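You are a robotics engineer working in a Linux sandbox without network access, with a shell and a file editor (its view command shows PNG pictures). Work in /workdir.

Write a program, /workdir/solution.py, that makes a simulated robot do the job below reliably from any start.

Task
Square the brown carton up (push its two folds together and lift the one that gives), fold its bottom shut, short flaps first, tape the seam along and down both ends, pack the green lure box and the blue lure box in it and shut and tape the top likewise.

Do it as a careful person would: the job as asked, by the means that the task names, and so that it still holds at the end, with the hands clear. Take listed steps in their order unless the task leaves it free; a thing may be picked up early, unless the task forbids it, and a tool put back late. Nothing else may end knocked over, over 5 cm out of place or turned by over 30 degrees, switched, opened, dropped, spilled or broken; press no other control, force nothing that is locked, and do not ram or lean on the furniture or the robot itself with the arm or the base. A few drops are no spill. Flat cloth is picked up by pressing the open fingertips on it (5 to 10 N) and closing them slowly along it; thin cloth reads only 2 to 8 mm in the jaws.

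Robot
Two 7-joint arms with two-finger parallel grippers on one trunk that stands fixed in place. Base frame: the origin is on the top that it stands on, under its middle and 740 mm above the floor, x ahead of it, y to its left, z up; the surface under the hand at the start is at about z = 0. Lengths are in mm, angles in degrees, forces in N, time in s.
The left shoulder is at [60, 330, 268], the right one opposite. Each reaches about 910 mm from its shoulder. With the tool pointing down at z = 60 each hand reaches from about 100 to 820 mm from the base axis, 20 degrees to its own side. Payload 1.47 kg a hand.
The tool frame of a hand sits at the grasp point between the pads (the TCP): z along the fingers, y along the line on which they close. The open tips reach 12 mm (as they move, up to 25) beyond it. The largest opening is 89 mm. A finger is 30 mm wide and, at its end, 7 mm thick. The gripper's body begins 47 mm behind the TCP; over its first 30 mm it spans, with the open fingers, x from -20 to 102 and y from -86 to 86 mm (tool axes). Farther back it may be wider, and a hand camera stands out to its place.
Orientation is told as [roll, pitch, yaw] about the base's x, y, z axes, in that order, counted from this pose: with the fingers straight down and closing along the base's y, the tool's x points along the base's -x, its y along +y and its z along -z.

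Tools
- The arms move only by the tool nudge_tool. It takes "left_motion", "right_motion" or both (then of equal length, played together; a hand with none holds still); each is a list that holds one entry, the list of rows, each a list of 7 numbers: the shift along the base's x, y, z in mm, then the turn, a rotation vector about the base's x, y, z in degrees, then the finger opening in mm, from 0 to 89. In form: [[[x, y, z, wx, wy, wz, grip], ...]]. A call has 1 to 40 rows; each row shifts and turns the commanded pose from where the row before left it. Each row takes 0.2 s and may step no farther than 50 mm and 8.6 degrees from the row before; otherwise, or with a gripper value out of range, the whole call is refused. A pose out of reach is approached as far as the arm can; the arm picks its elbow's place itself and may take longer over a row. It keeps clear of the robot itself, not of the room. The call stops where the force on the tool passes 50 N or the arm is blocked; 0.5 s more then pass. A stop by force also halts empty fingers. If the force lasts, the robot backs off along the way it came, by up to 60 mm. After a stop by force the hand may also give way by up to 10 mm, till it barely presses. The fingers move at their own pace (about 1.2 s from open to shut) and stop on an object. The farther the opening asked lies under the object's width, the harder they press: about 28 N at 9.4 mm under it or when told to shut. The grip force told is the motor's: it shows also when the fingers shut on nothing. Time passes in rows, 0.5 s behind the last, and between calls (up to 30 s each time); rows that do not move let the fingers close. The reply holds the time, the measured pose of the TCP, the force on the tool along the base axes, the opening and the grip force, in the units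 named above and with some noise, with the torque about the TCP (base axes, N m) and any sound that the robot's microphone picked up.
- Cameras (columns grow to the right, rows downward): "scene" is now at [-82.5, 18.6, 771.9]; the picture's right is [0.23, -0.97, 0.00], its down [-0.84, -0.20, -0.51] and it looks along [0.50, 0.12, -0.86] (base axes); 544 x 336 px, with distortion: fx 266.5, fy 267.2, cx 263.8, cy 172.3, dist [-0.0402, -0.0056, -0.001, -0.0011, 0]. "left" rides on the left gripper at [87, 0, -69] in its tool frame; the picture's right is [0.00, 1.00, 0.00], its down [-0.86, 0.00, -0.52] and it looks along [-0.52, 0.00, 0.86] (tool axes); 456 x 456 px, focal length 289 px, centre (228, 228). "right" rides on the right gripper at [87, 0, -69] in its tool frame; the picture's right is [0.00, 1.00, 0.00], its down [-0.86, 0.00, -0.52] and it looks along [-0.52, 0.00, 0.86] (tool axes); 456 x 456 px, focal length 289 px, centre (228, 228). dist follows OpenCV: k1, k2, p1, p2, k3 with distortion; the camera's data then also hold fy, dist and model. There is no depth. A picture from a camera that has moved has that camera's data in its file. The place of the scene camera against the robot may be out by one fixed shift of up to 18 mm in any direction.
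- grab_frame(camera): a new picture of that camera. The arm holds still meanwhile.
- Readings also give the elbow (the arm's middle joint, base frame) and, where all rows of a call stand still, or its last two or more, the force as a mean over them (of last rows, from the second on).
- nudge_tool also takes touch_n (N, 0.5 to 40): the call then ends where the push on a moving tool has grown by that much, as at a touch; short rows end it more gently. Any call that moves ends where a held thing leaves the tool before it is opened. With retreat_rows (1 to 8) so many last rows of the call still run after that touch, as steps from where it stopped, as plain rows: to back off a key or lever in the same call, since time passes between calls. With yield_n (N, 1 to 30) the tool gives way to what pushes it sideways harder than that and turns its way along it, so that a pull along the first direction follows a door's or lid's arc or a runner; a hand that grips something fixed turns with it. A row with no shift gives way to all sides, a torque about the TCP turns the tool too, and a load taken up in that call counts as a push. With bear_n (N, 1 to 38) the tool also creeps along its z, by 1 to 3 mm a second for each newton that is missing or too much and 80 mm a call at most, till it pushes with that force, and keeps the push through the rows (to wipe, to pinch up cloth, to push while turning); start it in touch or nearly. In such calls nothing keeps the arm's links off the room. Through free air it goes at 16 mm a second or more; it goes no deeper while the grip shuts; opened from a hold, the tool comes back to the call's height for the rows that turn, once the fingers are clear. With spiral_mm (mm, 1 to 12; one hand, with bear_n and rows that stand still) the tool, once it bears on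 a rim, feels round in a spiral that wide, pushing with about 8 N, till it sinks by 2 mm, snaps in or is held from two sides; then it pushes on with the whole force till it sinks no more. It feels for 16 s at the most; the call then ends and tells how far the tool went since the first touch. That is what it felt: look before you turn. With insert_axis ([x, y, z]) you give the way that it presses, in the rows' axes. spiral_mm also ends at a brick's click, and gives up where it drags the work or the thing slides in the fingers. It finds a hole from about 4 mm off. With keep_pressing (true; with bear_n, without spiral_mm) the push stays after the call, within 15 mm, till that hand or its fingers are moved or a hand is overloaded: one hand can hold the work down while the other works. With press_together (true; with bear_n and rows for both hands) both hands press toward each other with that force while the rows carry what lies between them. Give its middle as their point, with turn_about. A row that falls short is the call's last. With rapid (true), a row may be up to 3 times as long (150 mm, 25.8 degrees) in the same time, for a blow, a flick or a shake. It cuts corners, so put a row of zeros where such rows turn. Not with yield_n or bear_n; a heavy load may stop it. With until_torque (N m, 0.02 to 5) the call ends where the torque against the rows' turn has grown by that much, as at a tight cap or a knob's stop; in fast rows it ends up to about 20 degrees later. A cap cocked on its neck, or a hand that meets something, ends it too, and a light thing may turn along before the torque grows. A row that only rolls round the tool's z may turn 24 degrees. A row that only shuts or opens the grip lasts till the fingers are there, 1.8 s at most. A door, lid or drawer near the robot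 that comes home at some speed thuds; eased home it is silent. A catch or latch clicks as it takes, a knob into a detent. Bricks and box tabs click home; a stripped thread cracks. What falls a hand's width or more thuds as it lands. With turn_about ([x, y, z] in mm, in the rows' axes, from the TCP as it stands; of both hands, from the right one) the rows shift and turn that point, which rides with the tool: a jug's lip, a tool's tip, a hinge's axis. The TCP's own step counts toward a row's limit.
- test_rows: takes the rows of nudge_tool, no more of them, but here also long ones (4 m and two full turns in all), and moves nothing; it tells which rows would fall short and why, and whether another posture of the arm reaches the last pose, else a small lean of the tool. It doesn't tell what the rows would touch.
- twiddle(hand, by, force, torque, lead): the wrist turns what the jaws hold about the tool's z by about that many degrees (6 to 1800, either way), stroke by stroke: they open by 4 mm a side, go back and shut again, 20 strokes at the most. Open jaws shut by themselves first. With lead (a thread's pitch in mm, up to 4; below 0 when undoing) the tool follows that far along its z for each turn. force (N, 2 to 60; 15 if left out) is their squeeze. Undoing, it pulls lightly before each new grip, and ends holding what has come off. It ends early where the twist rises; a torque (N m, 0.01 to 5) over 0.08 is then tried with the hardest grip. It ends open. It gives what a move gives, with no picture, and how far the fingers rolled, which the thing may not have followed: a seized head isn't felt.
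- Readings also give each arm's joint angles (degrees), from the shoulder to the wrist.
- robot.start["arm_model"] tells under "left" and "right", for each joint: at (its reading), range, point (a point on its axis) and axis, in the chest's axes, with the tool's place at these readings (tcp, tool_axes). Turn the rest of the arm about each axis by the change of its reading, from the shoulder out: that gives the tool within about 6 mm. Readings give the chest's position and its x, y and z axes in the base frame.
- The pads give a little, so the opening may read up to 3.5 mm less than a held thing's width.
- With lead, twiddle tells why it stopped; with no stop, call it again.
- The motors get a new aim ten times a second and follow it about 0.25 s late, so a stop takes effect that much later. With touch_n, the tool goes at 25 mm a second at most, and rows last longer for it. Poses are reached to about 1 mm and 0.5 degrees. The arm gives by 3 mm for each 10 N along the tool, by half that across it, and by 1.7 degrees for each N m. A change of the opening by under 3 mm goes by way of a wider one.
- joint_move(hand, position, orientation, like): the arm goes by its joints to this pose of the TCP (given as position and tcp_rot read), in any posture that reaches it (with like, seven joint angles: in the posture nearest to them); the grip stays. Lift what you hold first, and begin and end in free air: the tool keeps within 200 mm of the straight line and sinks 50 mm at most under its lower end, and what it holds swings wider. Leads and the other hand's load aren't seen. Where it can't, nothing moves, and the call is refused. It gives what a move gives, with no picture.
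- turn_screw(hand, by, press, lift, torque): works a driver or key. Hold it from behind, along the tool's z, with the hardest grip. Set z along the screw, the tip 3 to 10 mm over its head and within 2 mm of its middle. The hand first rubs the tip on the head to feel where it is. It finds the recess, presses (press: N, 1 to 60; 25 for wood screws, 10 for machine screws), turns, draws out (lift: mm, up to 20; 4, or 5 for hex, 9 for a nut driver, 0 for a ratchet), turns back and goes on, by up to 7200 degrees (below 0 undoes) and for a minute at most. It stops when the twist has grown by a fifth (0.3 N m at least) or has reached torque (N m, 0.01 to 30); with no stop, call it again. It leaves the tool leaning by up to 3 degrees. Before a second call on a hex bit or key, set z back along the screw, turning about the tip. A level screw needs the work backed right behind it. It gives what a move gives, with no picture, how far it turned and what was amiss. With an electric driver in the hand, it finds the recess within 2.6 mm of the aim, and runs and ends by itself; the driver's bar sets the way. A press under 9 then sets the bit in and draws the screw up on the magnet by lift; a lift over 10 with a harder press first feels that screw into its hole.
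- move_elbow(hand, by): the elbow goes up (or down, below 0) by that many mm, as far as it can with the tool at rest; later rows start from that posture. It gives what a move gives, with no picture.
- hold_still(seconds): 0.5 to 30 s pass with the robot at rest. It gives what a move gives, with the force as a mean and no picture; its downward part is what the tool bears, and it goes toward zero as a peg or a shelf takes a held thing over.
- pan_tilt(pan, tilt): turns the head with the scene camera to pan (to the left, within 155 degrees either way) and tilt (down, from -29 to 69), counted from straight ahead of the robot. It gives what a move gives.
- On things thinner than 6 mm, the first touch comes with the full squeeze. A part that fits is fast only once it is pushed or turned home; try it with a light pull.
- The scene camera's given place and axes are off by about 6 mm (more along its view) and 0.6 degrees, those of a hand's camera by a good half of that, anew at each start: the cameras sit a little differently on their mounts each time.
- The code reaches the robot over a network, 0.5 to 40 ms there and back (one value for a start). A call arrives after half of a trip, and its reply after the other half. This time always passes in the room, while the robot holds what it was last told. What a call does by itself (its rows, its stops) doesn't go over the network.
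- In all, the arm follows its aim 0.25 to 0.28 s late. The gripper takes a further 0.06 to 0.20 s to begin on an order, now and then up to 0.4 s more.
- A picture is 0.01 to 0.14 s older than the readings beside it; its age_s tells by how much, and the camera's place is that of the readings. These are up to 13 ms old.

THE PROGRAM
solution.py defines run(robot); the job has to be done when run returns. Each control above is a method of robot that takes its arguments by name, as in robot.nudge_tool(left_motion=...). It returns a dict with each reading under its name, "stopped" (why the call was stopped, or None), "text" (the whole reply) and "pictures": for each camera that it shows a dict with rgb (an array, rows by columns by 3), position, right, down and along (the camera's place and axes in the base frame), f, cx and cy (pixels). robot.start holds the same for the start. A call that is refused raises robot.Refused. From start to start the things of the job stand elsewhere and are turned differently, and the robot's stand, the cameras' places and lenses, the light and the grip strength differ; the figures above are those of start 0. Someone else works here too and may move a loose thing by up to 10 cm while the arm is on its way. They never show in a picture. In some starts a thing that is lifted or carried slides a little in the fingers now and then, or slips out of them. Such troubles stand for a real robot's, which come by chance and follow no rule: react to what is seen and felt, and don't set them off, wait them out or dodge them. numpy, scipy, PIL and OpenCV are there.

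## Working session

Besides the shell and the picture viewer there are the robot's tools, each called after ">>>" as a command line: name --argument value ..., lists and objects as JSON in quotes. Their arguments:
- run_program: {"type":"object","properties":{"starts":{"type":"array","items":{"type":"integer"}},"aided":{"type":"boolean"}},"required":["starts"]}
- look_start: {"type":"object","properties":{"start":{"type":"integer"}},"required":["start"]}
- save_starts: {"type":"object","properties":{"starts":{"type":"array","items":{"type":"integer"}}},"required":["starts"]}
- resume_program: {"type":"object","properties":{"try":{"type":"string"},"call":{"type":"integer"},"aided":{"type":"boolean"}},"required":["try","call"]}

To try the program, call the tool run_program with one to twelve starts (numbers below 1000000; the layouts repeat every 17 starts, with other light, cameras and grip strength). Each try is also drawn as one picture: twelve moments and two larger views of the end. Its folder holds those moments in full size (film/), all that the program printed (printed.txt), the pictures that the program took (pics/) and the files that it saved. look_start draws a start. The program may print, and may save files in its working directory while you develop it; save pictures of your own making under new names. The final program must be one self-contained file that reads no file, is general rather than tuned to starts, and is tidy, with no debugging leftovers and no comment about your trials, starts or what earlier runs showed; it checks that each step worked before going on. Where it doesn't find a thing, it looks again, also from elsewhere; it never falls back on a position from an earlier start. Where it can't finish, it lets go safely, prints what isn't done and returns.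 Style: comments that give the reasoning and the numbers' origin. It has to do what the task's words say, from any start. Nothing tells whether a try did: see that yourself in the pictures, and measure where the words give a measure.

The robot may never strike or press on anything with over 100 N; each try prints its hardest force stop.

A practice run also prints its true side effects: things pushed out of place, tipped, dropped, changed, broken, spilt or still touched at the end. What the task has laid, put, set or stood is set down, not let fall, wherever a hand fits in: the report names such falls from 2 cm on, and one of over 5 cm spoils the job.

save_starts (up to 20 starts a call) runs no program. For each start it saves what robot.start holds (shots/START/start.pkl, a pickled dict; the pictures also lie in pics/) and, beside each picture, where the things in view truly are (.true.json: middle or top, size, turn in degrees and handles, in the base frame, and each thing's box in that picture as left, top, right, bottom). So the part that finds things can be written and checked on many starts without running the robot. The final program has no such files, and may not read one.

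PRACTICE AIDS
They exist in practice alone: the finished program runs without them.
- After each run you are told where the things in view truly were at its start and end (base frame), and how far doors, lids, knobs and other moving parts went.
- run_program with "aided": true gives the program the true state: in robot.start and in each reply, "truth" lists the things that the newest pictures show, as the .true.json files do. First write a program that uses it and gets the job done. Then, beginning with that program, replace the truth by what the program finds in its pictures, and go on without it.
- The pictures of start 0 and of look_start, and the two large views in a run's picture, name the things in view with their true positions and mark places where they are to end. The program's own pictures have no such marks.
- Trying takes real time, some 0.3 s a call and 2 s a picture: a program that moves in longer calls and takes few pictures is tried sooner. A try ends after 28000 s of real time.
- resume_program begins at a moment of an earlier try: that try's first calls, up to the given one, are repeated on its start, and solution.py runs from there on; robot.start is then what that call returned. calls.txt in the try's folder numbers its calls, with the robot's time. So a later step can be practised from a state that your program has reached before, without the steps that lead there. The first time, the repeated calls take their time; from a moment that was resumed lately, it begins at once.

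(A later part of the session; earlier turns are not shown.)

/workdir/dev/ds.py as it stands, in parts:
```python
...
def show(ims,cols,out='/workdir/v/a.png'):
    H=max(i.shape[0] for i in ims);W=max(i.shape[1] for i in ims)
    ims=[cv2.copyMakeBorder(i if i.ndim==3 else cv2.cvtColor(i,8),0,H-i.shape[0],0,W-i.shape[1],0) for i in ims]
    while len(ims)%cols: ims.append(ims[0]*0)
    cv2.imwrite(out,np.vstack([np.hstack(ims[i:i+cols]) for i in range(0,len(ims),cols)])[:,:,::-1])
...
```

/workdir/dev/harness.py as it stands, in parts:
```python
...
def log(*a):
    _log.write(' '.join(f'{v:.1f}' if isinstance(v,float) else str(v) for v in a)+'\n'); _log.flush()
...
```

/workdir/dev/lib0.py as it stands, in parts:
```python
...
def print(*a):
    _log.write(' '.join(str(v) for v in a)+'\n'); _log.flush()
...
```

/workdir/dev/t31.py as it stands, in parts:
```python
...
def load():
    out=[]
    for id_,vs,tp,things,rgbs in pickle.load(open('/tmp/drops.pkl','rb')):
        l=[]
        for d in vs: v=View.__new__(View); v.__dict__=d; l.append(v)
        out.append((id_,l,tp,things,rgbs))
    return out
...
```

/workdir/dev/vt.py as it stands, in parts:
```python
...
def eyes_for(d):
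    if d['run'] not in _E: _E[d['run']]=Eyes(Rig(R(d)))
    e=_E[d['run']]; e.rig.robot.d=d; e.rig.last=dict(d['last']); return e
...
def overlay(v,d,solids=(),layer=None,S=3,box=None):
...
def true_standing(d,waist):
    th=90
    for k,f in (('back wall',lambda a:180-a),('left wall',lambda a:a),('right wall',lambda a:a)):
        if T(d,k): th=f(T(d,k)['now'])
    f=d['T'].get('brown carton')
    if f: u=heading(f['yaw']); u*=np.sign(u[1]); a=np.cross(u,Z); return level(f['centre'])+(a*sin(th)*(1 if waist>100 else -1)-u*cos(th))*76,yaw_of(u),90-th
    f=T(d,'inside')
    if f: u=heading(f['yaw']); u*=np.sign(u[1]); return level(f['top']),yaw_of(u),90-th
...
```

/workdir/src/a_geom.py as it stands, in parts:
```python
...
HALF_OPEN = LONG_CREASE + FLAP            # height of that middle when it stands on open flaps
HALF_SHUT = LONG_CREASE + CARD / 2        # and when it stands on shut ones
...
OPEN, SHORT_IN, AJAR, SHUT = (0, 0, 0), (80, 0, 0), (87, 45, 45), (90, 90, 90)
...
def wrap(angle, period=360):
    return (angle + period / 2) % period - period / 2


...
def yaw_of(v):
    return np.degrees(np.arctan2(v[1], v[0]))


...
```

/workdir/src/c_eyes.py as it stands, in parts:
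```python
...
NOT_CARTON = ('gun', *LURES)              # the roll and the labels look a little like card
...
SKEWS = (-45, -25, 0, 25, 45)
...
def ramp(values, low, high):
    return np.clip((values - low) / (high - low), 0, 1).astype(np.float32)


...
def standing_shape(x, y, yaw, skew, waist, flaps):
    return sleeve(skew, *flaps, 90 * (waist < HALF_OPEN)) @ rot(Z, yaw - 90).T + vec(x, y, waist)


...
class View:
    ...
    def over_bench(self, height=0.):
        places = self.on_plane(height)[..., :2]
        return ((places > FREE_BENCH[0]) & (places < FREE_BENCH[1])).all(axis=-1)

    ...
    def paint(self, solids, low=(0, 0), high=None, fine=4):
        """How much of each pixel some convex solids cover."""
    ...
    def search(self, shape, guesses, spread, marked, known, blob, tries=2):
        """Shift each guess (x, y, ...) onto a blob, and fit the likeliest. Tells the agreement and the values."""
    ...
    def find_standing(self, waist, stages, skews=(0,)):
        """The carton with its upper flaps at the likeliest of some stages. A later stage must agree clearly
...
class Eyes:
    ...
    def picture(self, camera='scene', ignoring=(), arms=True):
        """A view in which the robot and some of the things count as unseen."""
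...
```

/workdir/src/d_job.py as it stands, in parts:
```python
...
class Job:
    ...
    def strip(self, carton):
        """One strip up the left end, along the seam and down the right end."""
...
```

```bash
cd /workdir; awk '/DROP 3/{f=1} f' runs/083_start87/log.txt | cut -c1-200 | sed -n 18,62p; echo; awk '/DROP 3/{f=1} f' runs/083_start90/log.txt | cut -c1-200 | sed -n 1,42p
```

```text
#479 839s joint R [ 345 -478  345] F[0.4 0.6 0.2] w88.7 q[ 14 -37 -29 125 -16  87  -8]   
   > fallen_gun ([ 485.  -249.4   55.2] ..)
#480 848s nudge R [ 345 -478  345] F[-0.1  0.6  1. ] w69.9   
#481 853s joint R [ 492 -288  187] F[0.5 0.7 0. ] w69.9 q[ -8 -15  14 147  10  28 166]   
#482 854s nudge R [ 492 -288   88] F[-0.8  0.4 -0.2] w88.7   
#483 856s nudge R [ 491 -288   75] F[-0.3  0.4  0.1] w88.7 {'touch_n': 3} STOP row 6 (right hand): the force on the tool changed by as much as  
#484 860s nudge R [ 324 -430   71] F[ 0.5  0.5 28.7] w90.8 {'bear_n': 16}  
#485 861s nudge R [ 321 -427   93] F[ 0.4  0.7 -0.8] w88.9  STOP row 3 (right hand): the held thing left the tool; the commanded  
#486 862s nudge R [ 323 -431  189] F[ 0.8  0.4 -0.2] w88.9   
#487 865s joint R [ 345 -478  345] F[-0.8  0.2 -0.2] w88.9 q[ 14 -37 -29 125 -16  87  -8]   
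   > drag None
#488 865s pic right blue@[261,316,16]y0t0 brown@[224,4,119]y-81t90 green@[162,167,16]y-150t0 lbf:89.7 redt@[291,-408,27]y-27t176
   > find_gun (0 None None)
#489 865s pic scene blue@[261,316,16]y0t0 brown@[224,4,119]y-81t90 green@[162,167,16]y-150t0 lbf:89.7 redt@[291,-408,27]y-27t176
   > find_standing (0.97 [297.5  14.1] y99.8 skew1.2 (90, 90, 90))
#490 865s pic scene blue@[261,316,16]y0t0 brown@[224,4,119]y-81t90 green@[162,167,16]y-150t0 lbf:89.7 redt@[291,-408,27]y-27t176
#491 868s joint L [192 200 326] F[ 0.3  0.4 -0.2] w59.5 q[ 39 -84  19 157  -2  84  45]   
#492 868s pic left bbf:89.7 blue@[261,316,16]y0t0 brown@[224,4,119]y-81t90 bw:90.2 fbf:89.8 green@[162,167,16]y-150t0 lbf:89.7 rbf:89.7 redt@[291,-408,27]y-27t176
#493 870s joint L [301 445 331] F[-0.4  0.2  0.1] w59.5 q[ 36 -58 -35 132 -29  98  10]   
#494 872s joint L [261 -34 396] F[-0.1  0.   0.1] w59.5 q[ 37 -25  31 117 -16  72  70]   
#495 872s pic left bbf:89.7 blue@[261,316,16]y0t0 brown@[224,4,119]y-81t90 bw:90.2 fbf:89.8 green@[162,167,16]y-150t0 lbf:89.7 rbf:89.7 redt@[291,-408,27]y-27t176
#496 874s joint L [301 447 330] F[ 0.7  0.1 -0.8] w59.5 q[ 35 -57 -35 133 -28  97   9]   
#497 876s joint R [ 211 -250  326] F[ 1.2 -0.5 -0.1] w88.9 q[ 46 -89   8 159 -14  88  45]   
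#498 876s pic right bbf:89.7 blue@[261,316,16]y0t0 brown@[224,4,119]y-81t90 bw:90.2 fbf:89.8 green@[162,167,16]y-150t0 lbf:89.7 rbf:89.7 redt@[291,-408,27]y-27t176
#499 878s joint R [ 345 -479  345] F[ 0.1 -0.2 -0.3] w88.9 q[ 14 -37 -30 125 -16  87  -8]   
#500 880s joint R [ 192 -480  326] F[0.9 0.3 0.3] w88.9 q[-35 -82 -23 156  -2  81 -43]   
#501 880s pic right blue@[261,316,16]y0t0 brown@[224,4,119]y-81t90 green@[162,167,16]y-150t0 lbf:89.7 redt@[291,-408,27]y-27t176
#502 882s joint R [ 345 -478  345] F[-0.9  0.1  1.3] w88.9 q[ 14 -37 -29 125 -16  87  -8]   
   > fallen_gun ([ 287.5 -411.8   55.2] ..)
#503 890s nudge R [ 345 -478  345] F[-0.5  0.6 -0.7] w70.0   
#504 894s joint R [ 245 -370   94] F[-0.1  0.  -0.8] w70.0 q[  68  -16  -88  146   -6   78 -162]   
#505 894s pic right bbf:89.7 blue@[261,316,16]y0t0 brown@[224,4,119]y-81t90 bw:90.2 fbf:89.8 green@[162,167,16]y-150t0 lbf:89.7 rbf:89.7 redt@[291,-408,27]y-27t176
   > fallen_gun ([ 288.9 -408.9   55.2] ..)
#506 906s nudge R [ 248 -366   94] F[-0.1 -0.3  0.6] w70.0   
#507 910s nudge R [ 196 -338   36] F[-0.6  0.3  0.1] w70.0 {'touch_n': 6} STOP row 18 (right hand): the force on the tool changed by as much as 
TROUBLE the fingers landed on something by the tape gun
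#508 913s nudge R [ 204 -343  292] F[0.8 0.5 0. ] w70.0   
#509 916s joint R [ 344 -478  345] F[-0.1 -0.4  0.4] w70.0 q[ 14 -38 -29 126 -16  86  -8]   
#510 916s pic right blue@[261,316,16]y0t0 brown@[224,4,119]y-81t90 green@[162,167,16]y-150t0 lbf:89.7 redt@[291,-408,27]y-27t176
   > find_gun (0 None None)
#511 916s pic scene blue@[261,316,16]y0t0 brown@[224,4,119]y-81t90 green@[162,167,16]y-150t0 lbf:89.7 redt@[291,-408,27]y-27t176
   > find_standing (0.96 [297.5  14.4] y99.8 skew1.0 (90, 90, 90))
#512 916s pic scene blue@[261,316,16]y0t0 brown@[224,4,119]y-81t90 green@[162,167,16]y-150t0 lbf:89.7 redt@[291,-408,27]y-27t176
#513 920s joint L [191 200 326] F[-0.4  0.  -0.7] w59.5 q[ 39 -84  19 157  -2  84  45]   
#514 920s pic left bbf:89.7 blue@[261,316,16]y0t0 brown@[224,4,119]y-81t90 bw:90.2 fbf:89.8 green@[162,167,16]y-150t0 lbf:89.7 rbf:89.7 redt@[291,-408,27]y-27t176

DROP 3 ([363.0, -175.0, 29.0], -170.0, 0)
#366 661s pic right blue@[240,286,16]y-128t0 brown@[218,-27,119]y-88t90 green@[102,136,16]y30t0 lbf:89.8 rbf:89.8 redt@[363,-175,29]y-170t0
   > find_gun (0 None None)
#367 661s pic scene blue@[240,286,16]y-128t0 brown@[218,-27,119]y-88t90 green@[102,136,16]y30t0 lbf:89.8 rbf:89.8 redt@[363,-175,29]y-170t0
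   > find_standing (0.89 [293.2 -23.6] y91.1 skew-3.1 (90, 90, 90))
#368 661s pic scene blue@[240,286,16]y-128t0 brown@[218,-27,119]y-88t90 green@[102,136,16]y30t0 lbf:89.8 rbf:89.8 redt@[363,-175,29]y-170t0
#369 665s joint L [191 200 326] F[-0.2 -0.1  0.8] w60.4 q[ 39 -84  20 157  -1  84  44]   
#370 665s pic left bbf:90.1 blue@[240,286,16]y-128t0 brown@[218,-27,119]y-88t90 bw:90.1 fbf:90.1 green@[102,136,16]y30t0 lbf:89.8 rbf:89.8 redt@[363,-175,29]y-170t0
#371 667s joint L [301 446 330] F[ 0.5 -0.6  0.3] w60.4 q[ 36 -58 -35 132 -29  98  10]   
#372 670s joint L [262 -34 396] F[-0.2 -0.9  0.8] w60.4 q[ 37 -25  31 117 -16  72  70]   
#373 670s pic left bbf:90.1 blue@[240,286,16]y-128t0 brown@[218,-27,119]y-88t90 bw:90.1 fbf:90.1 green@[102,136,16]y30t0 lbf:89.8 rbf:89.8 redt@[363,-175,29]y-170t0
#374 672s joint L [301 445 331] F[0.  0.7 0.5] w60.4 q[ 35 -57 -34 133 -28  97   9]   
#375 674s joint R [ 211 -250  326] F[-0.1 -0.4  0.1] w88.8 q[ 46 -89   8 159 -14  88  45]   
#376 674s pic right bbf:90.1 blue@[240,286,16]y-128t0 brown@[218,-27,119]y-88t90 bw:90.1 fbf:90.1 green@[102,136,16]y30t0 lbf:89.8 rbf:89.8 redt@[363,-175,29]y-170t0
#377 676s joint R [ 344 -479  344] F[ 0.3  0.6 -0.4] w88.8 q[ 14 -38 -30 126 -17  87  -8]   
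#378 678s joint R [ 191 -480  326] F[1.1 0.  0.1] w88.8 q[-35 -82 -23 156  -2  81 -43]   
#379 678s pic right blue@[240,286,16]y-128t0 brown@[218,-27,119]y-88t90 green@[102,136,16]y30t0 lbf:89.8 rbf:89.8 redt@[363,-175,29]y-170t0
#380 680s joint R [ 345 -478  345] F[ 0.1  0.1 -0.7] w88.8 q[ 15 -37 -30 125 -16  87  -7]   
   > fallen_gun ([ 361.9 -174.     0. ] ..)
#381 680s pic right blue@[240,286,16]y-128t0 brown@[218,-27,119]y-88t90 green@[102,136,16]y30t0 lbf:89.8 rbf:89.8 redt@[363,-175,29]y-170t0
   > find_gun (0 None None)
#382 690s joint R [ 211 -250  326] F[ 0.1  0.1 -0.8] w88.8 q[ 46 -89   8 159 -14  88  45]   
#383 690s pic right bbf:90.1 blue@[240,286,16]y-128t0 brown@[218,-27,119]y-88t90 bw:90.1 fbf:90.1 green@[102,136,16]y30t0 lbf:89.8 rbf:89.8 redt@[363,-175,29]y-170t0
   > find_gun (0.84 [ 358.5 -176.1    0. ] y-170.0)
#384 693s joint R [ 345 -478  344] F[ 0.1 -0.2  0.2] w88.8 q[ 15 -38 -29 126 -17  86  -7]   
#385 693s pic right blue@[240,286,16]y-128t0 brown@[218,-27,119]y-88t90 green@[102,136,16]y30t0 lbf:89.8 rbf:89.8 redt@[363,-175,29]y-170t0
   > find_gun (0 None None)
#386 697s joint R [ 211 -249  326] F[0.9 0.1 0.6] w88.8 q[ 46 -89   7 159 -14  88  45]   
#387 697s pic right bbf:90.1 blue@[240,286,16]y-128t0 brown@[218,-27,119]y-88t90 bw:90.1 fbf:90.1 green@[102,136,16]y30t0 lbf:89.8 rbf:89.8 redt@[363,-175,29]y-170t0
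   > find_gun (0.84 [ 357.5 -176.8    0. ] y-170.0)
#388 699s joint R [ 344 -479  344] F[-0.1 -0.6  0.9] w88.8 q[ 14 -37 -30 125 -16  87  -8]   
#389 702s nudge R [ 345 -478  344] F[0.2 0.  0.8] w49.5   
#390 704s joint R [ 323 -193  148] F[-0.7  0.3  0.2] w49.5 q[  69  -37  -41  156  -29   57 -108]   
#391 704s pic right bbf:90.1 blue@[240,286,16]y-128t0 brown@[218,-27,119]y-88t90 bw:90.1 fbf:90.1 green@[102,136,16]y30t0 lbf:89.8 rbf:89.8 redt@[363,-175,29]y-170t0
   > find_gun (0.03 [ 360.3 -219.8    0. ] y118.6)
TROUBLE the tape gun is not where it was
#392 707s nudge R [ 323 -193  296] F[ 0.7 -0.5 -0.3] w49.5   
#393 709s joint R [ 344 -478  344] F[ 0.6 -0.1  0. ] w49.5 q[ 14 -38 -29 126 -16  86  -8]   
#394 709s pic right blue@[240,286,16]y-128t0 brown@[218,-27,119]y-88t90 green@[102,136,16]y30t0 lbf:89.8 rbf:89.8 redt@[363,-175,29]y-170t0
   > find_gun (0.05 [ 288.9 -171.3    0. ] y-48.0)
#395 709s pic scene blue@[240,286,16]y-128t0 brown@[218,-27,119]y-88t90 green@[102,136,16]y30t0 lbf:89.8 rbf:89.8 redt@[363,-175,29]y-170t0
   > find_standing (0.95 [294.1 -20.5] y91.5 skew0.7 (90, 90, 90))
```

```bash
cd /workdir/dev; cat sp.py | head -40; ls; S=1 C=3 python3 sp.py "083/88#115,117,121"
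```

```text
# sp.py run n1 n2 ... [scale cols]: show frames
import sys; from ds import *
import os
S=float(os.environ.get('S',1)); C=int(os.environ.get('C',3))
ims=[]
for a in sys.argv[1:]:
    r,ns=a.split('#'); b,s=r.split('/')
    for n in ns.split(','):
        d=pickle.load(open(f'/workdir/runs/{b}_start{s}/frame_{int(n):03d}.pkl','rb')); im=d['pic']['rgb']
        if d['camera']=='scene' and os.environ.get('CROP'): im=im[40:290,130:430]
        ims.append(tag(big(np.clip(im*1.25,0,255).astype(np.uint8),S),f'{r}#{n}'))
show(ims,min(C,len(ims)))
b
c1.py
crop
ds.py
e1.py
e10.py
e11.py
e12.py
e13.py
e14.py
e14b.py
e15.py
e16.py
e17.py
e18.py
e19.py
e2.py
e20.py
e21.py
e22.py
e23.py
e24.py
e25.py
e26.py
e27.py
e28.py
e29.py
e3.py
e30.py
e31.py
e32.py
e33.py
e34.py
e35.py
e36.py
e37.py
e4.py
e5.py
e6.py
e7.py
e8.py
e9.py
ed.py
fake.py
ff
g1.py
g2.py
g3.py
g4.py
g5.py
g6.py
g7.py
g8.py
h_abort.py
h_cycles.py
h_drop.py
h_film.py
h_flip.py
h_gunfilm.py
h_laid.py
h_noleaf.py
h_push.py
h_stop.py
h_tails.py
harness.py
kin.py
last
lg
lib0.py
mk.sh
mont.py
mv.py
off.py
ov.py
plan.py
pr
scan.py
sm
sp.py
t.py
t1.py
t10.py
t11.py
t12.py
t13.py
t14.py
t15.py
t16.py
t17.py
t18.py
t19.py
t2.py
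t20.py
t21.py
t22.py
t23.py
t24.py
t25.py
t26.py
t27.py
t28.py
t29.py
t3.py
t30.py
t31.py
t32.py
t33.py
t34.py
t35.py
t4.py
t5.py
t6.py
t7.py
t8.py
t9.py
tails.py
truth_eyes.py
vis0.py
vt.py
why.py
x1.py
x2.py
```

View /workdir/v/a.png

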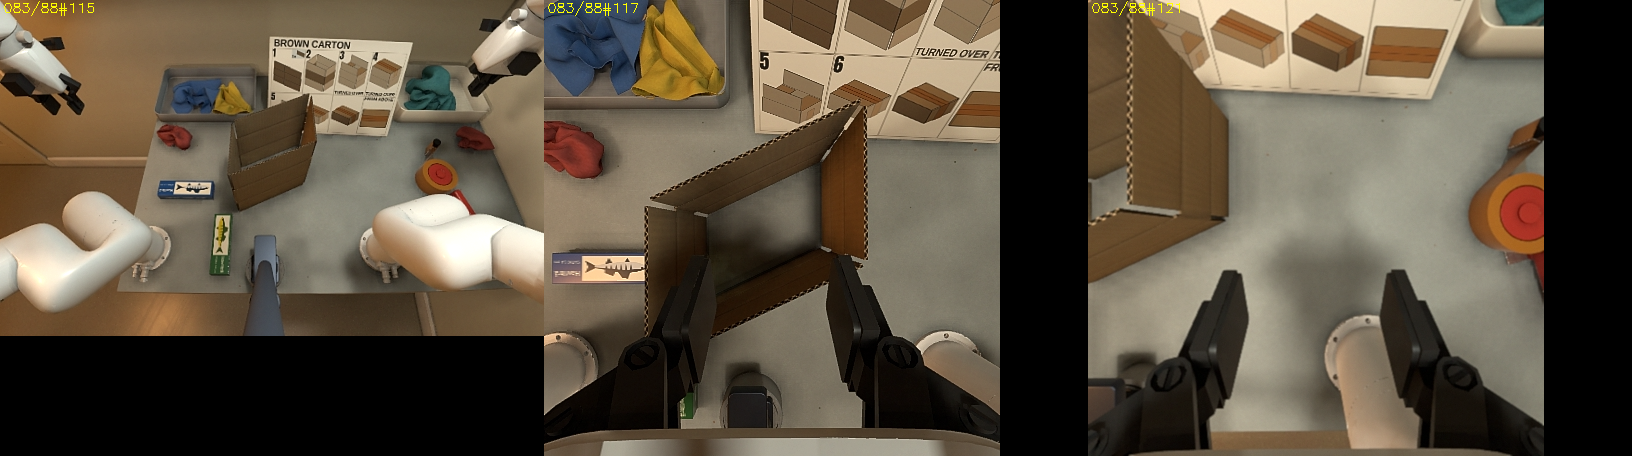

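```bash
cd /workdir/dev; cat ds.py; cat t35.py; cat fake.py | head -40
```

```text
import glob,pickle,numpy as np,cv2,re
def frames(pat='063',step=None,cam=None):
    for r in sorted(glob.glob(f'/workdir/runs/{pat}_*'),key=lambda r:(r[-20:].split('_')[0],int(r.split('start')[-1]))):
        for f in sorted(glob.glob(r+'/frame_*.pkl')):
            d=pickle.load(open(f,'rb'))
            if (step is None or d['step'] in step) and (cam is None or d['camera'] in cam):
                d['id']=r.split('/')[-1].replace('_start','/')+'#'+f[-7:-4]; d['run']=r; d['n']=int(f[-7:-4]); d['T']={t['name']:t for t in d['last'].get('truth',[])}; yield d
def show(ims,cols,out='/workdir/v/a.png'):
    H=max(i.shape[0] for i in ims);W=max(i.shape[1] for i in ims)
    ims=[cv2.copyMakeBorder(i if i.ndim==3 else cv2.cvtColor(i,8),0,H-i.shape[0],0,W-i.shape[1],0) for i in ims]
    while len(ims)%cols: ims.append(ims[0]*0)
    cv2.imwrite(out,np.vstack([np.hstack(ims[i:i+cols]) for i in range(0,len(ims),cols)])[:,:,::-1])
def tag(im,t): return cv2.putText(np.ascontiguousarray(im),t,(3,12),0,.45,(255,255,0))
def big(im,s): return cv2.resize(im,None,fx=s,fy=s,interpolation=cv2.INTER_CUBIC if s>1 else cv2.INTER_AREA)
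from vt import *
import sys
ims=[]
for a in sys.argv[1:]:
    r,ns=a.split('#'); b,s=r.split('/')
    for n in ns.split(','):
        d=pickle.load(open(f'/workdir/runs/{b}_start{s}/frame_{int(n):03d}.pkl','rb')); d['run']=r; d['id']=f'{r}#{n}'; d['T']={t['name']:t for t in d['last'].get('truth',[])}
        e=eyes_for(d); e.correction,e.bench=d['cal']; v=e.picture(d['camera']); t=T(d,'tape gun')
        o,A,_=truepose(t) if 0 else (level(t['centre']),gun_axes(heading(t['yaw'])),0)
        print(v.find_gun(), t['centre'], v.agreement(gun_parts(o,A)[:2],v.colour['red'],v.seen))
        ims+= [overlay(v,d,gun_parts(o,A)[:2],S=2),overlay(v,d,layer=v.colour['red'],S=2)]
show(ims,4)
"""kinematic dry run of the whole job"""
import sys,pickle,json,time,numpy as np,os
os.chdir('/tmp')
src=''.join(open('/workdir/src/'+f).read() for f in('a_geom.py','b_arm.py'))+'''
class Eyes: pass
'''+open('/workdir/src/d_job.py').read()
exec(src)
np.set_printoptions(precision=0,suppress=True,linewidth=200)
class Fake:
    class Refused(Exception): pass
    def __init__(s,n):
        s.start=pickle.load(open(f'/workdir/shots/{n}/start.pkl','rb')); s.st=dict(s.start); s.worst={}; s.t=0
        s.q={h:vec(*s.st[h+'_joint angles']) for h in HANDS}; s.g={h:89 for h in HANDS}
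    def rep(s,stop=None,text=''):
        for h in HANDS:
            p,R=[v[0] for v in s.rig.arm[h].forward(s.q[h][None])[:2]]
            s.st[h+'_position']=p; s.st[h+'_tcp_rot']=Rotation.from_matrix(R@TOOL_DOWN.T).as_euler('xyz',degrees=True); s.st[h+'_joint angles']=s.q[h]
            s.st[h+'_width']=s.g[h] if s.g[h]>0 else s.held; s.st[h+'_wrist_force']=vec(0,14*SIDE[h],0)
        s.st['stopped']=stop; s.st['text']=text; return dict(s.st)
    def note(s,k,v):
        f=sys._getframe()
        while f and (f.f_code.co_name in('note','check','nudge_tool','joint_move','call','move','go','shift','travel','set_grip','rest','<lambda>')): f=f.f_back
        if v<s.worst.get(k,(999,))[0]: s.worst[k]=(round(v),f.f_code.co_name+':'+src.split('\n')[f.f_lineno-1].strip()[:50])
    def check(s):
        B={h:s.rig.arm[h].balls(s.q[h][None],s.rig.load[h]) for h in HANDS}
        a,b=B[LEFT],B[RIGHT]
        s.note('arms',(np.linalg.norm(a[0][0][:,None]-b[0][0],axis=2)-a[1][:,None]-b[1]).min())
        for h in HANDS:
            arm=s.rig.arm[h]; s.note('room',arm.clearance(s.q[h][None],ROOM)[0]); s.note('limit',np.minimum(s.q[h]-arm.low,arm.high-s.q[h]).min())
    def nudge_tool(s,**k):
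        hs=[h for h in HANDS if h+'_motion' in k]; P={h:s.rig.pose[h] for h in hs}; rows={h:k[h+'_motion'][0] for h in hs}; n=len(rows[hs[0]]); assert n<=40
        touch='touch_n' in k and k['touch_n']!=6 and not(k['touch_n']==5 and len(hs)==2)
        if touch: n=max(1,int(n*.55)) if n<35 else 5
        for i in range(n):
            for h in hs:
                r=np.array(rows[h][i]); assert np.linalg.norm(r[:3])<=50 and np.linalg.norm(r[3:6])<=8.6 and 0<=r[6]<=89,r
                P[h]=(P[h][0]+r[:3],cv2.Rodrigues(np.radians(r[3:6]))[0]@P[h][1]); s.g[h]=r[6]
                q,e=s.rig.arm[h].solve(P[h],s.q[h][None],8); s.note('jump',40-np.abs(q[0]-s.q[h]).max()); s.q[h]=q[0]
                if e[0]>2: return s.rep(None,'out of reach')
            s.check(); s.t+=.2
```

```bash
cd /workdir/dev; cat vt.py; cat > t36.py <<'E'
from vt import *
import sys
ims=[]
for a in sys.argv[1:]:
    r,ns=a.split('#'); b,s=r.split('/')
    for n in ns.split(','):
        d=pickle.load(open(f'/workdir/runs/{b}_start{s}/frame_{int(n):03d}.pkl','rb')); d['run']=r; d['id']=f'{r}#{n}'; d['T']={t['name']:t for t in d['last'].get('truth',[])}
        e=eyes_for(d); e.correction,e.bench=d['cal']; v=e.picture(d['camera'],NOT_CARTON)
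        sc,c=v.find_standing(HALF_OPEN,[OPEN],SKEWS); print(sc,c.middle,yaw_of(c.along),c.skew,e.bench)
        S=2 if d['camera']!='scene' else 1.4
        ims+= [overlay(v,d,standing_shape(*c.middle[:2],yaw_of(c.along),c.skew,HALF_OPEN,OPEN),S=S),overlay(v,d,layer=v.colour['card'],S=S)]
show(ims,2)
E
python3 t36.py "083/88#115,117"
```

```text
import sys,time
from ds import *
exec(''.join(open('/workdir/src/'+f).read() for f in('a_geom.py','b_arm.py','c_eyes.py')))
np.set_printoptions(precision=1,suppress=True,linewidth=200)
class R:
    def __init__(s,d): s.start=d['last']; s.d=d
    def grab_frame(s,camera): return dict(s.d['last'],text='',pictures={s.d['camera']:s.d['pic']})
_E={}
def eyes_for(d):
    if d['run'] not in _E: _E[d['run']]=Eyes(Rig(R(d)))
    e=_E[d['run']]; e.rig.robot.d=d; e.rig.last=dict(d['last']); return e
def view_of(d): return eyes_for(d).picture(d['camera'])
def overlay(v,d,solids=(),layer=None,S=3,box=None):
    rgb=d['pic']['rgb']
    if 'dist' in d['pic']: rgb=cv2.undistort(rgb,np.vstack([np.column_stack([np.diag(v.focal), v.centre - .5]), Z]),vec(*d['pic']['dist']))
    im=cv2.resize(rgb,tuple((v.size*S).tolist()),interpolation=cv2.INTER_CUBIC).astype(np.float32)*1.3
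    if layer is not None: im=im*.45+cv2.resize(layer,tuple((v.size*S).tolist()),interpolation=0)[...,None]*vec(120,120,120)
    im[...,2]+=cv2.resize(1-v.seen,tuple((v.size*S).tolist()),interpolation=0)*90
    im=np.clip(im,0,255).astype(np.uint8)
    for s in solids: cv2.polylines(im,[cv2.convexHull(((v.project(s)*S-.5)*16).astype(np.int32))],True,(0,255,0),1,cv2.LINE_AA,4)
    if box: im=im[box[1]*S:box[3]*S,box[0]*S:box[2]*S]
    return tag(im,d['id'])
def T(d,key): return next((t for n,t in d['T'].items() if n.endswith(key)),None)
def true_flat(d):
    w=T(d,'inside')
    if w: u=heading(w['yaw']+180); return level(w['top'])+np.cross(u,Z)*37+u*110,u
def true_standing(d,waist):
    th=90
    for k,f in (('back wall',lambda a:180-a),('left wall',lambda a:a),('right wall',lambda a:a)):
        if T(d,k): th=f(T(d,k)['now'])
    f=d['T'].get('brown carton')
    if f: u=heading(f['yaw']); u*=np.sign(u[1]); a=np.cross(u,Z); return level(f['centre'])+(a*sin(th)*(1 if waist>100 else -1)-u*cos(th))*76,yaw_of(u),90-th
    f=T(d,'inside')
    if f: u=heading(f['yaw']); u*=np.sign(u[1]); return level(f['top']),yaw_of(u),90-th
import os
def calibrated(pat):
    """eyes per run, calibrated as in step 3"""
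    fn=f'/tmp/cal_{pat}.pkl'
    if os.path.exists(fn): return pickle.load(open(fn,'rb'))
    out={}; runs={}
    for d in frames(pat,step=(0,3)): runs.setdefault(d['run'],[]).append(d)
    for r,ds_ in runs.items():
        view_of(ds_[0])
        lefts=[d for d in ds_ if d['step']==3 and d['camera']=='left'][-2:]
        if len(lefts)<2: continue
        views=[view_of(d) for d in lefts]; e=eyes_for(ds_[-1]); e.calibrate(views); out[r]=e.correction,e.bench
    pickle.dump(out,open(fn,'wb')); return out
def ceyes(d,cal):
    e=eyes_for(d); e.correction,e.bench=cal[d['run']]; return e
def cview(d,cal,**k): return ceyes(d,cal).picture(d['camera'],**k)
def true_held(d,rig):
    t=T(d,'tape gun')
    if not t or 'handles' not in t: return None
    tcp,R=rig.measured(RIGHT); c=R.T@(vec(*t['centre'])-tcp)
    h=R.T@(vec(*t['handles'][0])-tcp); a=unit((c-h)*vec(1,0,1)); b=upright(X,-40).T[:,1]; A=np.column_stack([a,b,np.cross(a,b)])
    return c-A@vec(0,0,29),A
0.79289335 [293.1 -33.5   0. ] 116.68394427564701 36.18317813756207 {'right': array([ 0. , -0.1], dtype=float32), 'scene': array([ 0. , -0.1], dtype=float32), 'left': array([ 0.1, -0.2], dtype=float32)}Traceback (most recent call last):
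  File "/workdir/dev/t36.py", line 11, in <module>
    ims+= [overlay(v,d,standing_shape(*c.middle[:2],yaw_of(c.along),c.skew,HALF_OPEN,OPEN),S=S),overlay(v,d,layer=v.colour['card'],S=S)]
           ~~~~~~~^^^^^^^^^^^^^^^^^^^^^^^^^^^^^^^^^^^^^^^^^^^^^^^^^^^^^^^^^^^^^^^^^^^^^^^^^^^^^
  File "/workdir/dev/vt.py", line 16, in overlay
    im=cv2.resize(rgb,tuple((v.size*S).tolist()),interpolation=cv2.INTER_CUBIC).astype(np.float32)*1.3
       ~~~~~~~~~~^^^^^^^^^^^^^^^^^^^^^^^^^^^^^^^^^^^^^^^^^^^^^^^^^^^^^^^^^^^^^^
cv2.error: OpenCV(4.12.0) :-1: error: (-5:Bad argument) in function 'resize'
> Overload resolution failed:
>  - Can't parse 'dsize'. Sequence item with index 0 has a wrong type
>  - Can't parse 'dsize'. Sequence item with index 0 has a wrong type
```

View /workdir/v/a.png

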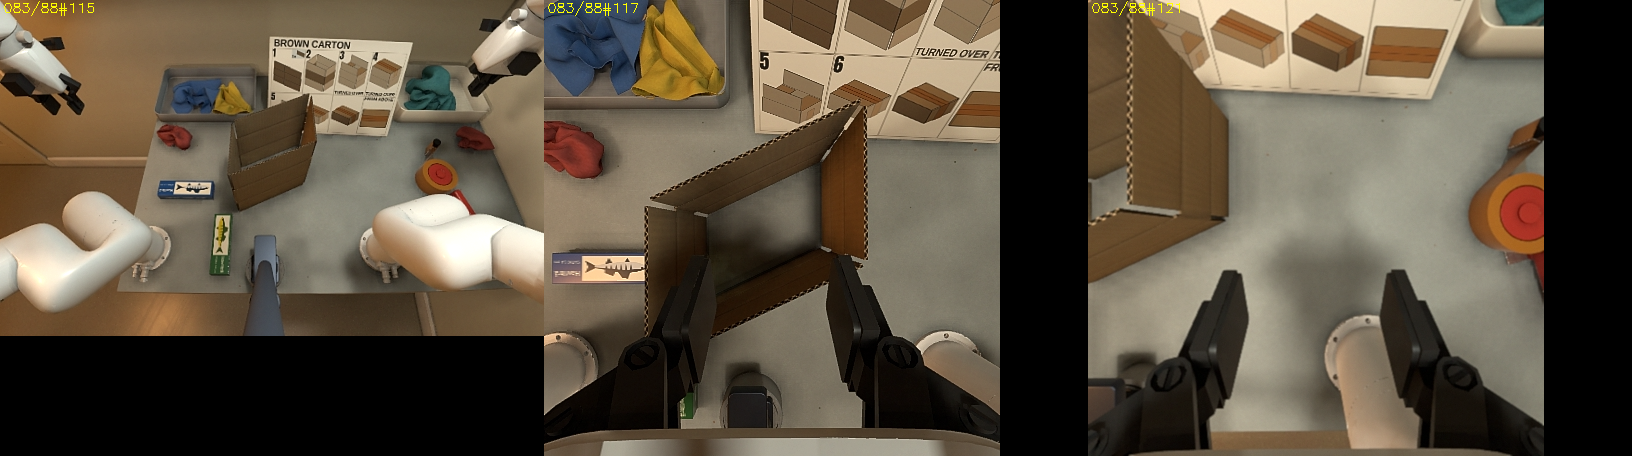

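```bash
cd /workdir/dev; sed -i "s/S=2 if d\['camera'\]!='scene' else 1.4/S=2; box=(130,40,380,268) if d['camera']=='scene' else None/; s/,S=S)/,S=S,box=box)/g; s/show(ims,2)/show(ims,4)/" t36.py; python3 t36.py "083/88#115,117"
```

```text
0.79289335 [293.1 -33.5   0. ] 116.68394427564701 36.18317813756207 {'right': array([ 0. , -0.1], dtype=float32), 'scene': array([ 0. , -0.1], dtype=float32), 'left': array([ 0.1, -0.2], dtype=float32)}
0.7818209 [298.9 -20.1   0. ] 116.792174171788 30.84639691104882 {'right': array([ 0. , -0.1], dtype=float32), 'scene': array([ 0. , -0.1], dtype=float32), 'left': array([ 0.1, -0.2], dtype=float32)}
```

View /workdir/v/a.png

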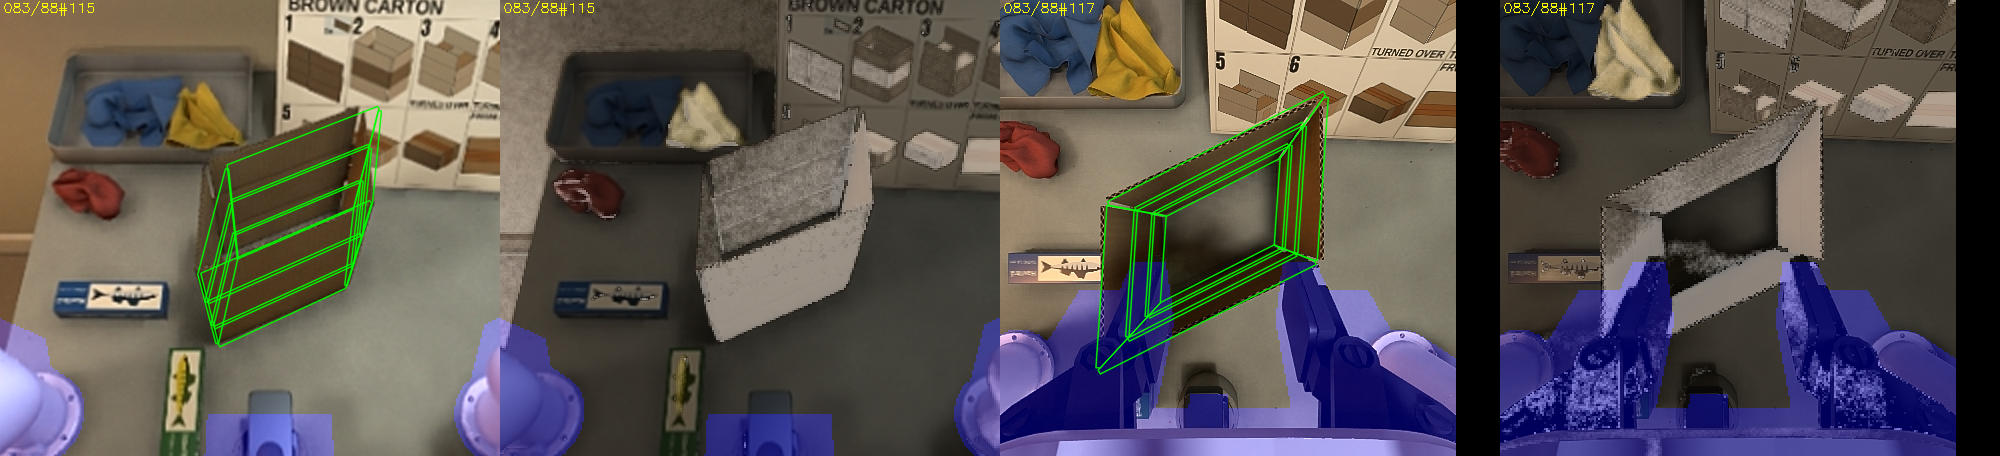

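```bash
cd /workdir; python3 - <<'E'
import glob,re,collections
res={}
for f in sorted(glob.glob('runs/0[6-8]*_start*/log.txt')):
    s=int(f.split('start')[1].split('/')[0]); step=None; cam=None
    for l in open(f):
        m=re.match(r'===== (\d+)',l)
        if m: step=int(m[1])
        m=re.search(r' pic (\w+)',l)
        if m: cam=m[1]
        m=re.search(r'> find_standing \((\d\.\d+)',l)
        if m and cam=='scene' and step in(4,5): res.setdefault(s,[]).append(float(m[1]))
print(' '.join(f'{s}:{min(v):.2f}' for s,v in sorted(res.items(),key=lambda kv:min(kv[1]))))
E
du -sh runs; ls runs | wc -l; ls runs | sed 's/_start.*//' | uniq -c | tail -22 | awk '{printf "%s:%s ",$2,$1}'
```

```text
88:0.75 19:0.89 27:0.89 71:0.89 20:0.90 32:0.90 36:0.90 37:0.90 38:0.90 49:0.90 55:0.90 59:0.90 70:0.90 84:0.90 22:0.91 21:0.91 35:0.91 41:0.91 43:0.91 45:0.91 48:0.91 50:0.91 56:0.91 58:0.91 63:0.91 64:0.91 73:0.91 74:0.91 75:0.91 76:0.91 77:0.91 17:0.92 26:0.92 33:0.92 39:0.92 53:0.92 54:0.92 65:0.92 68:0.92 79:0.92 80:0.92 89:0.92 90:0.92 28:0.93 30:0.93 42:0.93 44:0.93 46:0.93 47:0.93 57:0.93 60:0.93 62:0.93 69:0.93 72:0.93 78:0.93 81:0.93 82:0.93 83:0.93 85:0.93 86:0.93 87:0.93 18:0.94 23:0.94 31:0.94 34:0.94 40:0.94 51:0.94 52:0.94 61:0.94 66:0.94 67:0.94
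8.7G	runs
190
062:1 063:12 064:12 065:3 066:8 067:10 068:1 069:1 070:1 071:1 072:1 073:12 074:10 075:12 076:1 077:12 078:1 079:1 080:8 081:2 082:8 083:8 
```

```bash
cd /workdir/dev; cat > t37.py <<'E'
from vt import *
import glob
# one frame per start and step with the standing carton: features on card and on the bench round it
seen=set(); out=[]
for r in sorted(glob.glob('/workdir/runs/0[6-8]*_start*'),reverse=True):
    s=int(r.split('start')[1])
    if s in seen: continue
    L=open(r+'/log.txt').read().split('\n'); step=None; got={}
    for i,l in enumerate(L):
        m=re.match(r'===== (\d+)',l)
        if m: step=int(m[1])
        m=re.match(r'#(\d+) \d+s pic scene',l)
        if m and 'find_standing' in L[i+1] and step in(4,5,6,7,8,10,11): got.setdefault(step,[]).append((int(m[1]),L[i+1]))
    if 4 not in got or 5 not in got: continue
    seen.add(s)
    for step,v in got.items():
        for n,l in (v[:1] if step!=5 else v):
            d=pickle.load(open(f'{r}/frame_{n:03d}.pkl','rb')); d['run']=r; d['id']=r.split('/')[-1].replace('_start','/')+f'#{n}'; d['T']={t['name']:t for t in d['last'].get('truth',[])}; d['line']=l; d['s']=s
            out.append(d)
pickle.dump(out,open('/tmp/stand.pkl','wb')); print(len(out),len(seen),sum(bool(d['T']) for d in out))
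E
python3 t37.py
cat > t38.py <<'E'
from vt import *
D=pickle.load(open('/tmp/stand.pkl','rb')); rows=[]
for d in D:
    if d['step']!=4 or not d['T']: continue
    e=eyes_for(d); e.correction,e.bench=d['cal']; e.rig.things=d['things']; v=e.picture('scene',NOT_CARTON)
    t=true_standing(d,HALF_OPEN); m=re.search(r'skew(\S+)',d['line'])
    if t is None: continue
    skew=float(m[1]) if d['s']!=88 else 30
    m=re.search(r'\[\s*(\S+)\s+(\S+)\s*\] y(\S+)',d['line']); x,y,yaw=map(float,m.groups())
    if d['s']==88: x,y=297,-22
    P=v.paint(standing_shape(x,y,yaw,skew,HALF_OPEN,OPEN))
    ins=cv2.erode((P>.99).astype(np.uint8),np.ones((5,5)))>0; ring_=(cv2.dilate(P,np.ones((21,21)))>0)&(cv2.dilate(P,np.ones((7,7)))==0)&v.over_bench()&(v.seen>0)
    red,blue=np.moveaxis(cv2.blur(v.tint,(3,3))-e.bench['scene'],2,0); f=np.minimum(2.6*red,-2*blue)
    rows.append((np.percentile(f[ins],10),f"{d['s']} bench{e.bench['scene']*100} card {np.percentile(f[ins],(10,30,50,90))*100} r{np.percentile(red[ins],(10,50))*100} b{np.percentile(blue[ins],(90,50))*100} ring {np.percentile(f[ring_],(10,50,90,97))*100}"))
np.set_printoptions(precision=0)
rows.sort()
for r in rows[:9]+rows[-3:]: print(re.sub(r'\.\d\b','',r[1]))
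print(len(rows)); 
print(sorted([int(float(r[1].split()[-1].strip(']'))) for r in rows])[-12:])
E
python3 t38.py
```

```text
474 71 474Traceback (most recent call last):
  File "/workdir/dev/t38.py", line 8, in <module>
    skew=float(m[1]) if d['s']!=88 else 30
               ~^^^
TypeError: 'NoneType' object is not subscriptable
```

```bash
cd /workdir/dev; sed -i "s/    if t is None: continue/    if t is None or not m: continue/" t38.py; python3 t38.py
```

```text
88 bench[  4 -13] card [44.  49.  54 70] r[16 21] b[-25 -31] ring [-9 -3  5  8]
71 bench[  4 -10] card [52 57 62 76] r[20 24] b[-27 -35. ] ring [-7 -2  5  8]
58 bench[ 11 -15] card [53 57.  60 72] r[21 23] b[-26 -31] ring [-4 -1  1  3]
50 bench[ 11 -16] card [53 59 65 78] r[20 25] b[-27 -35] ring [-6 -2  2  6]
48 bench[  4 -12] card [53 59 66 81. ] r[21 25] b[-27 -35] ring [-6 -2  3  6]
64 bench[  9 -16] card [54.  61 67.  75] r[21 25] b[-27 -35] ring [-5 -2  4  8]
37 bench[  8 -16] card [54 59 64 79] r[21.  24] b[-28 -37] ring [-7.  -2  4  8]
84 bench[  5 -15] card [54 60 64 75] r[21 25] b[-27 -35. ] ring [-5 -1  1  5]
68 bench[ 16 -17] card [54 67 72 85. ] r[22 28] b[-27 -44] ring [-6.  -0.   5  8]
44 bench[ 11 -19] card [60 66 73 85] r[23 28] b[-31 -40] ring [-5 -1  2  5]
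61 bench[ 11 -14] card [61 68 75 88. ] r[24 29] b[-31 -41] ring [-5 -1  1  5]
89 bench[ 20 -22] card [62 70 75 82] r[24 28] b[-32 -44] ring [-6.  -2  4  9]
58Traceback (most recent call last):
  File "/workdir/dev/t38.py", line 19, in <module>
    print(sorted([int(float(r[1].split()[-1].strip(']'))) for r in rows])[-12:])
                      ~~~~~^^^^^^^^^^^^^^^^^^^^^^^^^^^^^
ValueError: could not convert string to float: ''
```

```bash
cd /workdir/dev; nproc; cat > t39.py <<'E'
from vt import *
from multiprocessing import Pool
cv2.setNumThreads(1)
D=[d for d in pickle.load(open('/tmp/stand.pkl','rb')) if 'skew' in d['line']]
RAMPS=[(.2,.6),(.2,.48),(.16,.44)]
def one(d):
    e=eyes_for(d); e.correction,e.bench=d['cal']; e.rig.things=d['things']; v=e.picture('scene',NOT_CARTON)
    st=d['step']; waist=HALF_OPEN if st<=7 else HALF_SHUT
    stages={4:[OPEN],5:[OPEN,SHORT_IN,AJAR],6:[AJAR],7:[SHUT],8:[OPEN],10:[OPEN,AJAR],11:[AJAR]}[st]
    t=true_standing(d,waist)
    red,blue=np.moveaxis(v.tint-e.bench['scene'],2,0); out=[]
    for lo,hi in RAMPS:
        v.colour['card']=ramp(np.minimum(2.6*red,-2*blue),lo,hi)
        sc,c=v.find_standing(waist,stages,SKEWS if st==4 else (0,))
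        out.append((sc,c.flaps,*( (c.middle-t[0])[:2] if t else (np.nan,)*2),wrap(yaw_of(c.along)-t[1],180) if t else np.nan,c.skew,*c.middle[:2]))
    return d['id'],st,out,t and t[2],d['line']
with Pool(8) as p: Rr=p.map(one,D,4)
pickle.dump(Rr,open('/tmp/r39.pkl','wb'))
np.set_printoptions(precision=2)
for st in(4,5,6,7,8,10,11):
    for k,rm in enumerate(RAMPS):
        a=np.array([[r[2][k][0],*r[2][k][2:5]] for r in Rr if r[1]==st and (st!=4 or r[3]!=0)])
        print(st,rm,len(a),'score min/med',a[:,0].min().round(2),np.median(a[:,0]).round(2),'mean',np.nanmedian(a[:,1:],0),'sd',np.nanstd(a[:,1:],0),'flaps changed',sum(r[2][k][1]!=r[2][0][1] for r in Rr if r[1]==st))
for r in Rr:
    if '/88#' in r[0]: print(r[0],r[3],[np.round([o[0],*o[2:]],2) for o in r[2]])
E
time OMP_NUM_THREADS=1 OPENBLAS_NUM_THREADS=1 python3 t39.py
```

```text
2
Still running in the background as job /tmp/bash_jobs.1000/6d2cd18dee3a (pid 10963).
```

```bash
cat /tmp/bash_jobs.1000/6d2cd18dee3a/stdout /tmp/bash_jobs.1000/6d2cd18dee3a/stderr | cut -c1-260
```

```text
2
4 (0.2, 0.6) 58 score min/med 0.79 0.92 mean [ 1.15 -0.72  0.81] sd [1.75 2.59 0.78] flaps changed 0
4 (0.2, 0.48) 58 score min/med 0.91 0.95 mean [0.93 0.32 0.24] sd [1.78 2.23 0.72] flaps changed 0
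4 (0.16, 0.44) 58 score min/med 0.93 0.95 mean [ 0.84  0.53 -0.  ] sd [1.78 2.25 0.7 ] flaps changed 0
5 (0.2, 0.6) 174 score min/med 0.9 0.94 mean [ 1.39 -0.2   0.27] sd [1.8  2.15 0.47] flaps changed 0
5 (0.2, 0.48) 174 score min/med 0.93 0.96 mean [ 1.38 -0.05  0.21] sd [1.8  1.99 0.47] flaps changed 0
5 (0.16, 0.44) 174 score min/med 0.93 0.96 mean [1.31 0.02 0.14] sd [1.81 1.95 0.47] flaps changed 0
6 (0.2, 0.6) 58 score min/med 0.91 0.94 mean [1.01 0.53 0.34] sd [1.67 1.88 0.42] flaps changed 0
6 (0.2, 0.48) 58 score min/med 0.93 0.96 mean [1.07 0.31 0.38] sd [1.68 1.85 0.43] flaps changed 0
6 (0.16, 0.44) 58 score min/med 0.94 0.97 mean [1.11 0.22 0.32] sd [1.72 1.85 0.42] flaps changed 0
7 (0.2, 0.6) 27 score min/med 0.89 0.94 mean [ 2.22  0.16 -0.12] sd [1.73 1.99 0.47] flaps changed 0
7 (0.2, 0.48) 27 score min/med 0.95 0.97 mean [ 2.09  0.15 -0.  ] sd [1.77 1.97 0.41] flaps changed 0
7 (0.16, 0.44) 27 score min/med 0.95 0.97 mean [ 1.88  0.19 -0.01] sd [1.8  1.95 0.41] flaps changed 0
8 (0.2, 0.6) 27 score min/med 0.86 0.92 mean [-0.95 -1.24  0.18] sd [16.84  2.88  0.71] flaps changed 0
8 (0.2, 0.48) 27 score min/med 0.88 0.96 mean [-1.22 -0.45  0.18] sd [16.88  1.97  0.56] flaps changed 0
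8 (0.16, 0.44) 27 score min/med 0.88 0.97 mean [-1.42 -0.31  0.09] sd [16.85  3.05  0.71] flaps changed 0
10 (0.2, 0.6) 17 score min/med 0.89 0.91 mean [-1.21 -0.83  0.25] sd [1.59 1.6  0.41] flaps changed 0
10 (0.2, 0.48) 17 score min/med 0.92 0.94 mean [-1.48 -0.27  0.36] sd [1.66 1.68 0.43] flaps changed 0
10 (0.16, 0.44) 17 score min/med 0.93 0.95 mean [-1.58 -0.18  0.08] sd [1.68 1.74 0.44] flaps changed 0
11 (0.2, 0.6) 17 score min/med 0.88 0.9 mean [-2.84  0.82 -0.  ] sd [1.55 1.75 0.29] flaps changed 0
11 (0.2, 0.48) 17 score min/med 0.92 0.95 mean [-2.31  0.8  -0.04] sd [1.5  1.71 0.28] flaps changed 0
11 (0.16, 0.44) 17 score min/med 0.94 0.95 mean [-1.76  0.85 -0.06] sd [1.46 1.68 0.29] flaps changed 0
083/88#115 25.0 [array([  0.79,   0.15, -11.37,   1.71,  36.02, 293.15, -33.37]), array([  0.91,   2.95,  -0.98,   0.65,  26.27, 295.95, -22.98]), array([  0.93,   2.39,   0.25,   0.02,  25.47, 295.39, -21.75])]
083/88#183 0.7999999999999972 [array([  0.93,   1.74,  -1.84,   0.72,   2.4 , 301.74, -37.57]), array([  0.95,   1.64,  -0.94,   0.24,   1.68, 301.64, -36.68]), array([  0.96,   1.53,  -0.45,  -0.21,   1.19, 301.53, -36.19])]
083/88#192 0.9000000000000057 [array([  0.93,   2.71,  -0.45,  -0.22,   0.73, 301.7 , -36.65]), array([  0.97,   2.66,  -0.68,  -0.12,   1.02, 301.65, -36.88]), array([  0.97,   2.62,  -0.64,  -0.28,   0.93, 301.61, -36.83])]
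083/88#202 0.5999999999999943 [array([  0.94,   2.23,  -0.29,   0.06,   0.72, 303.22, -36.09]), array([  0.96,   2.19,  -0.49,   0.06,   0.87, 303.19, -36.28]), array([  0.96,   1.91,  -0.54,  -0.23,   0.81, 302.9 , -36.33])]
083/88#203 0.5999999999999943 [array([  0.94,   2.35,  -0.16,   0.17,   0.74, 303.34, -35.95]), array([  0.96,   2.09,  -0.38,  -0.08,   0.78, 303.08, -36.18]), array([  0.96,   1.79,  -0.42,  -0.19,   0.78, 302.78, -36.22])]

real	12m25.672s
user	24m7.681s
sys	0m28.325s
```

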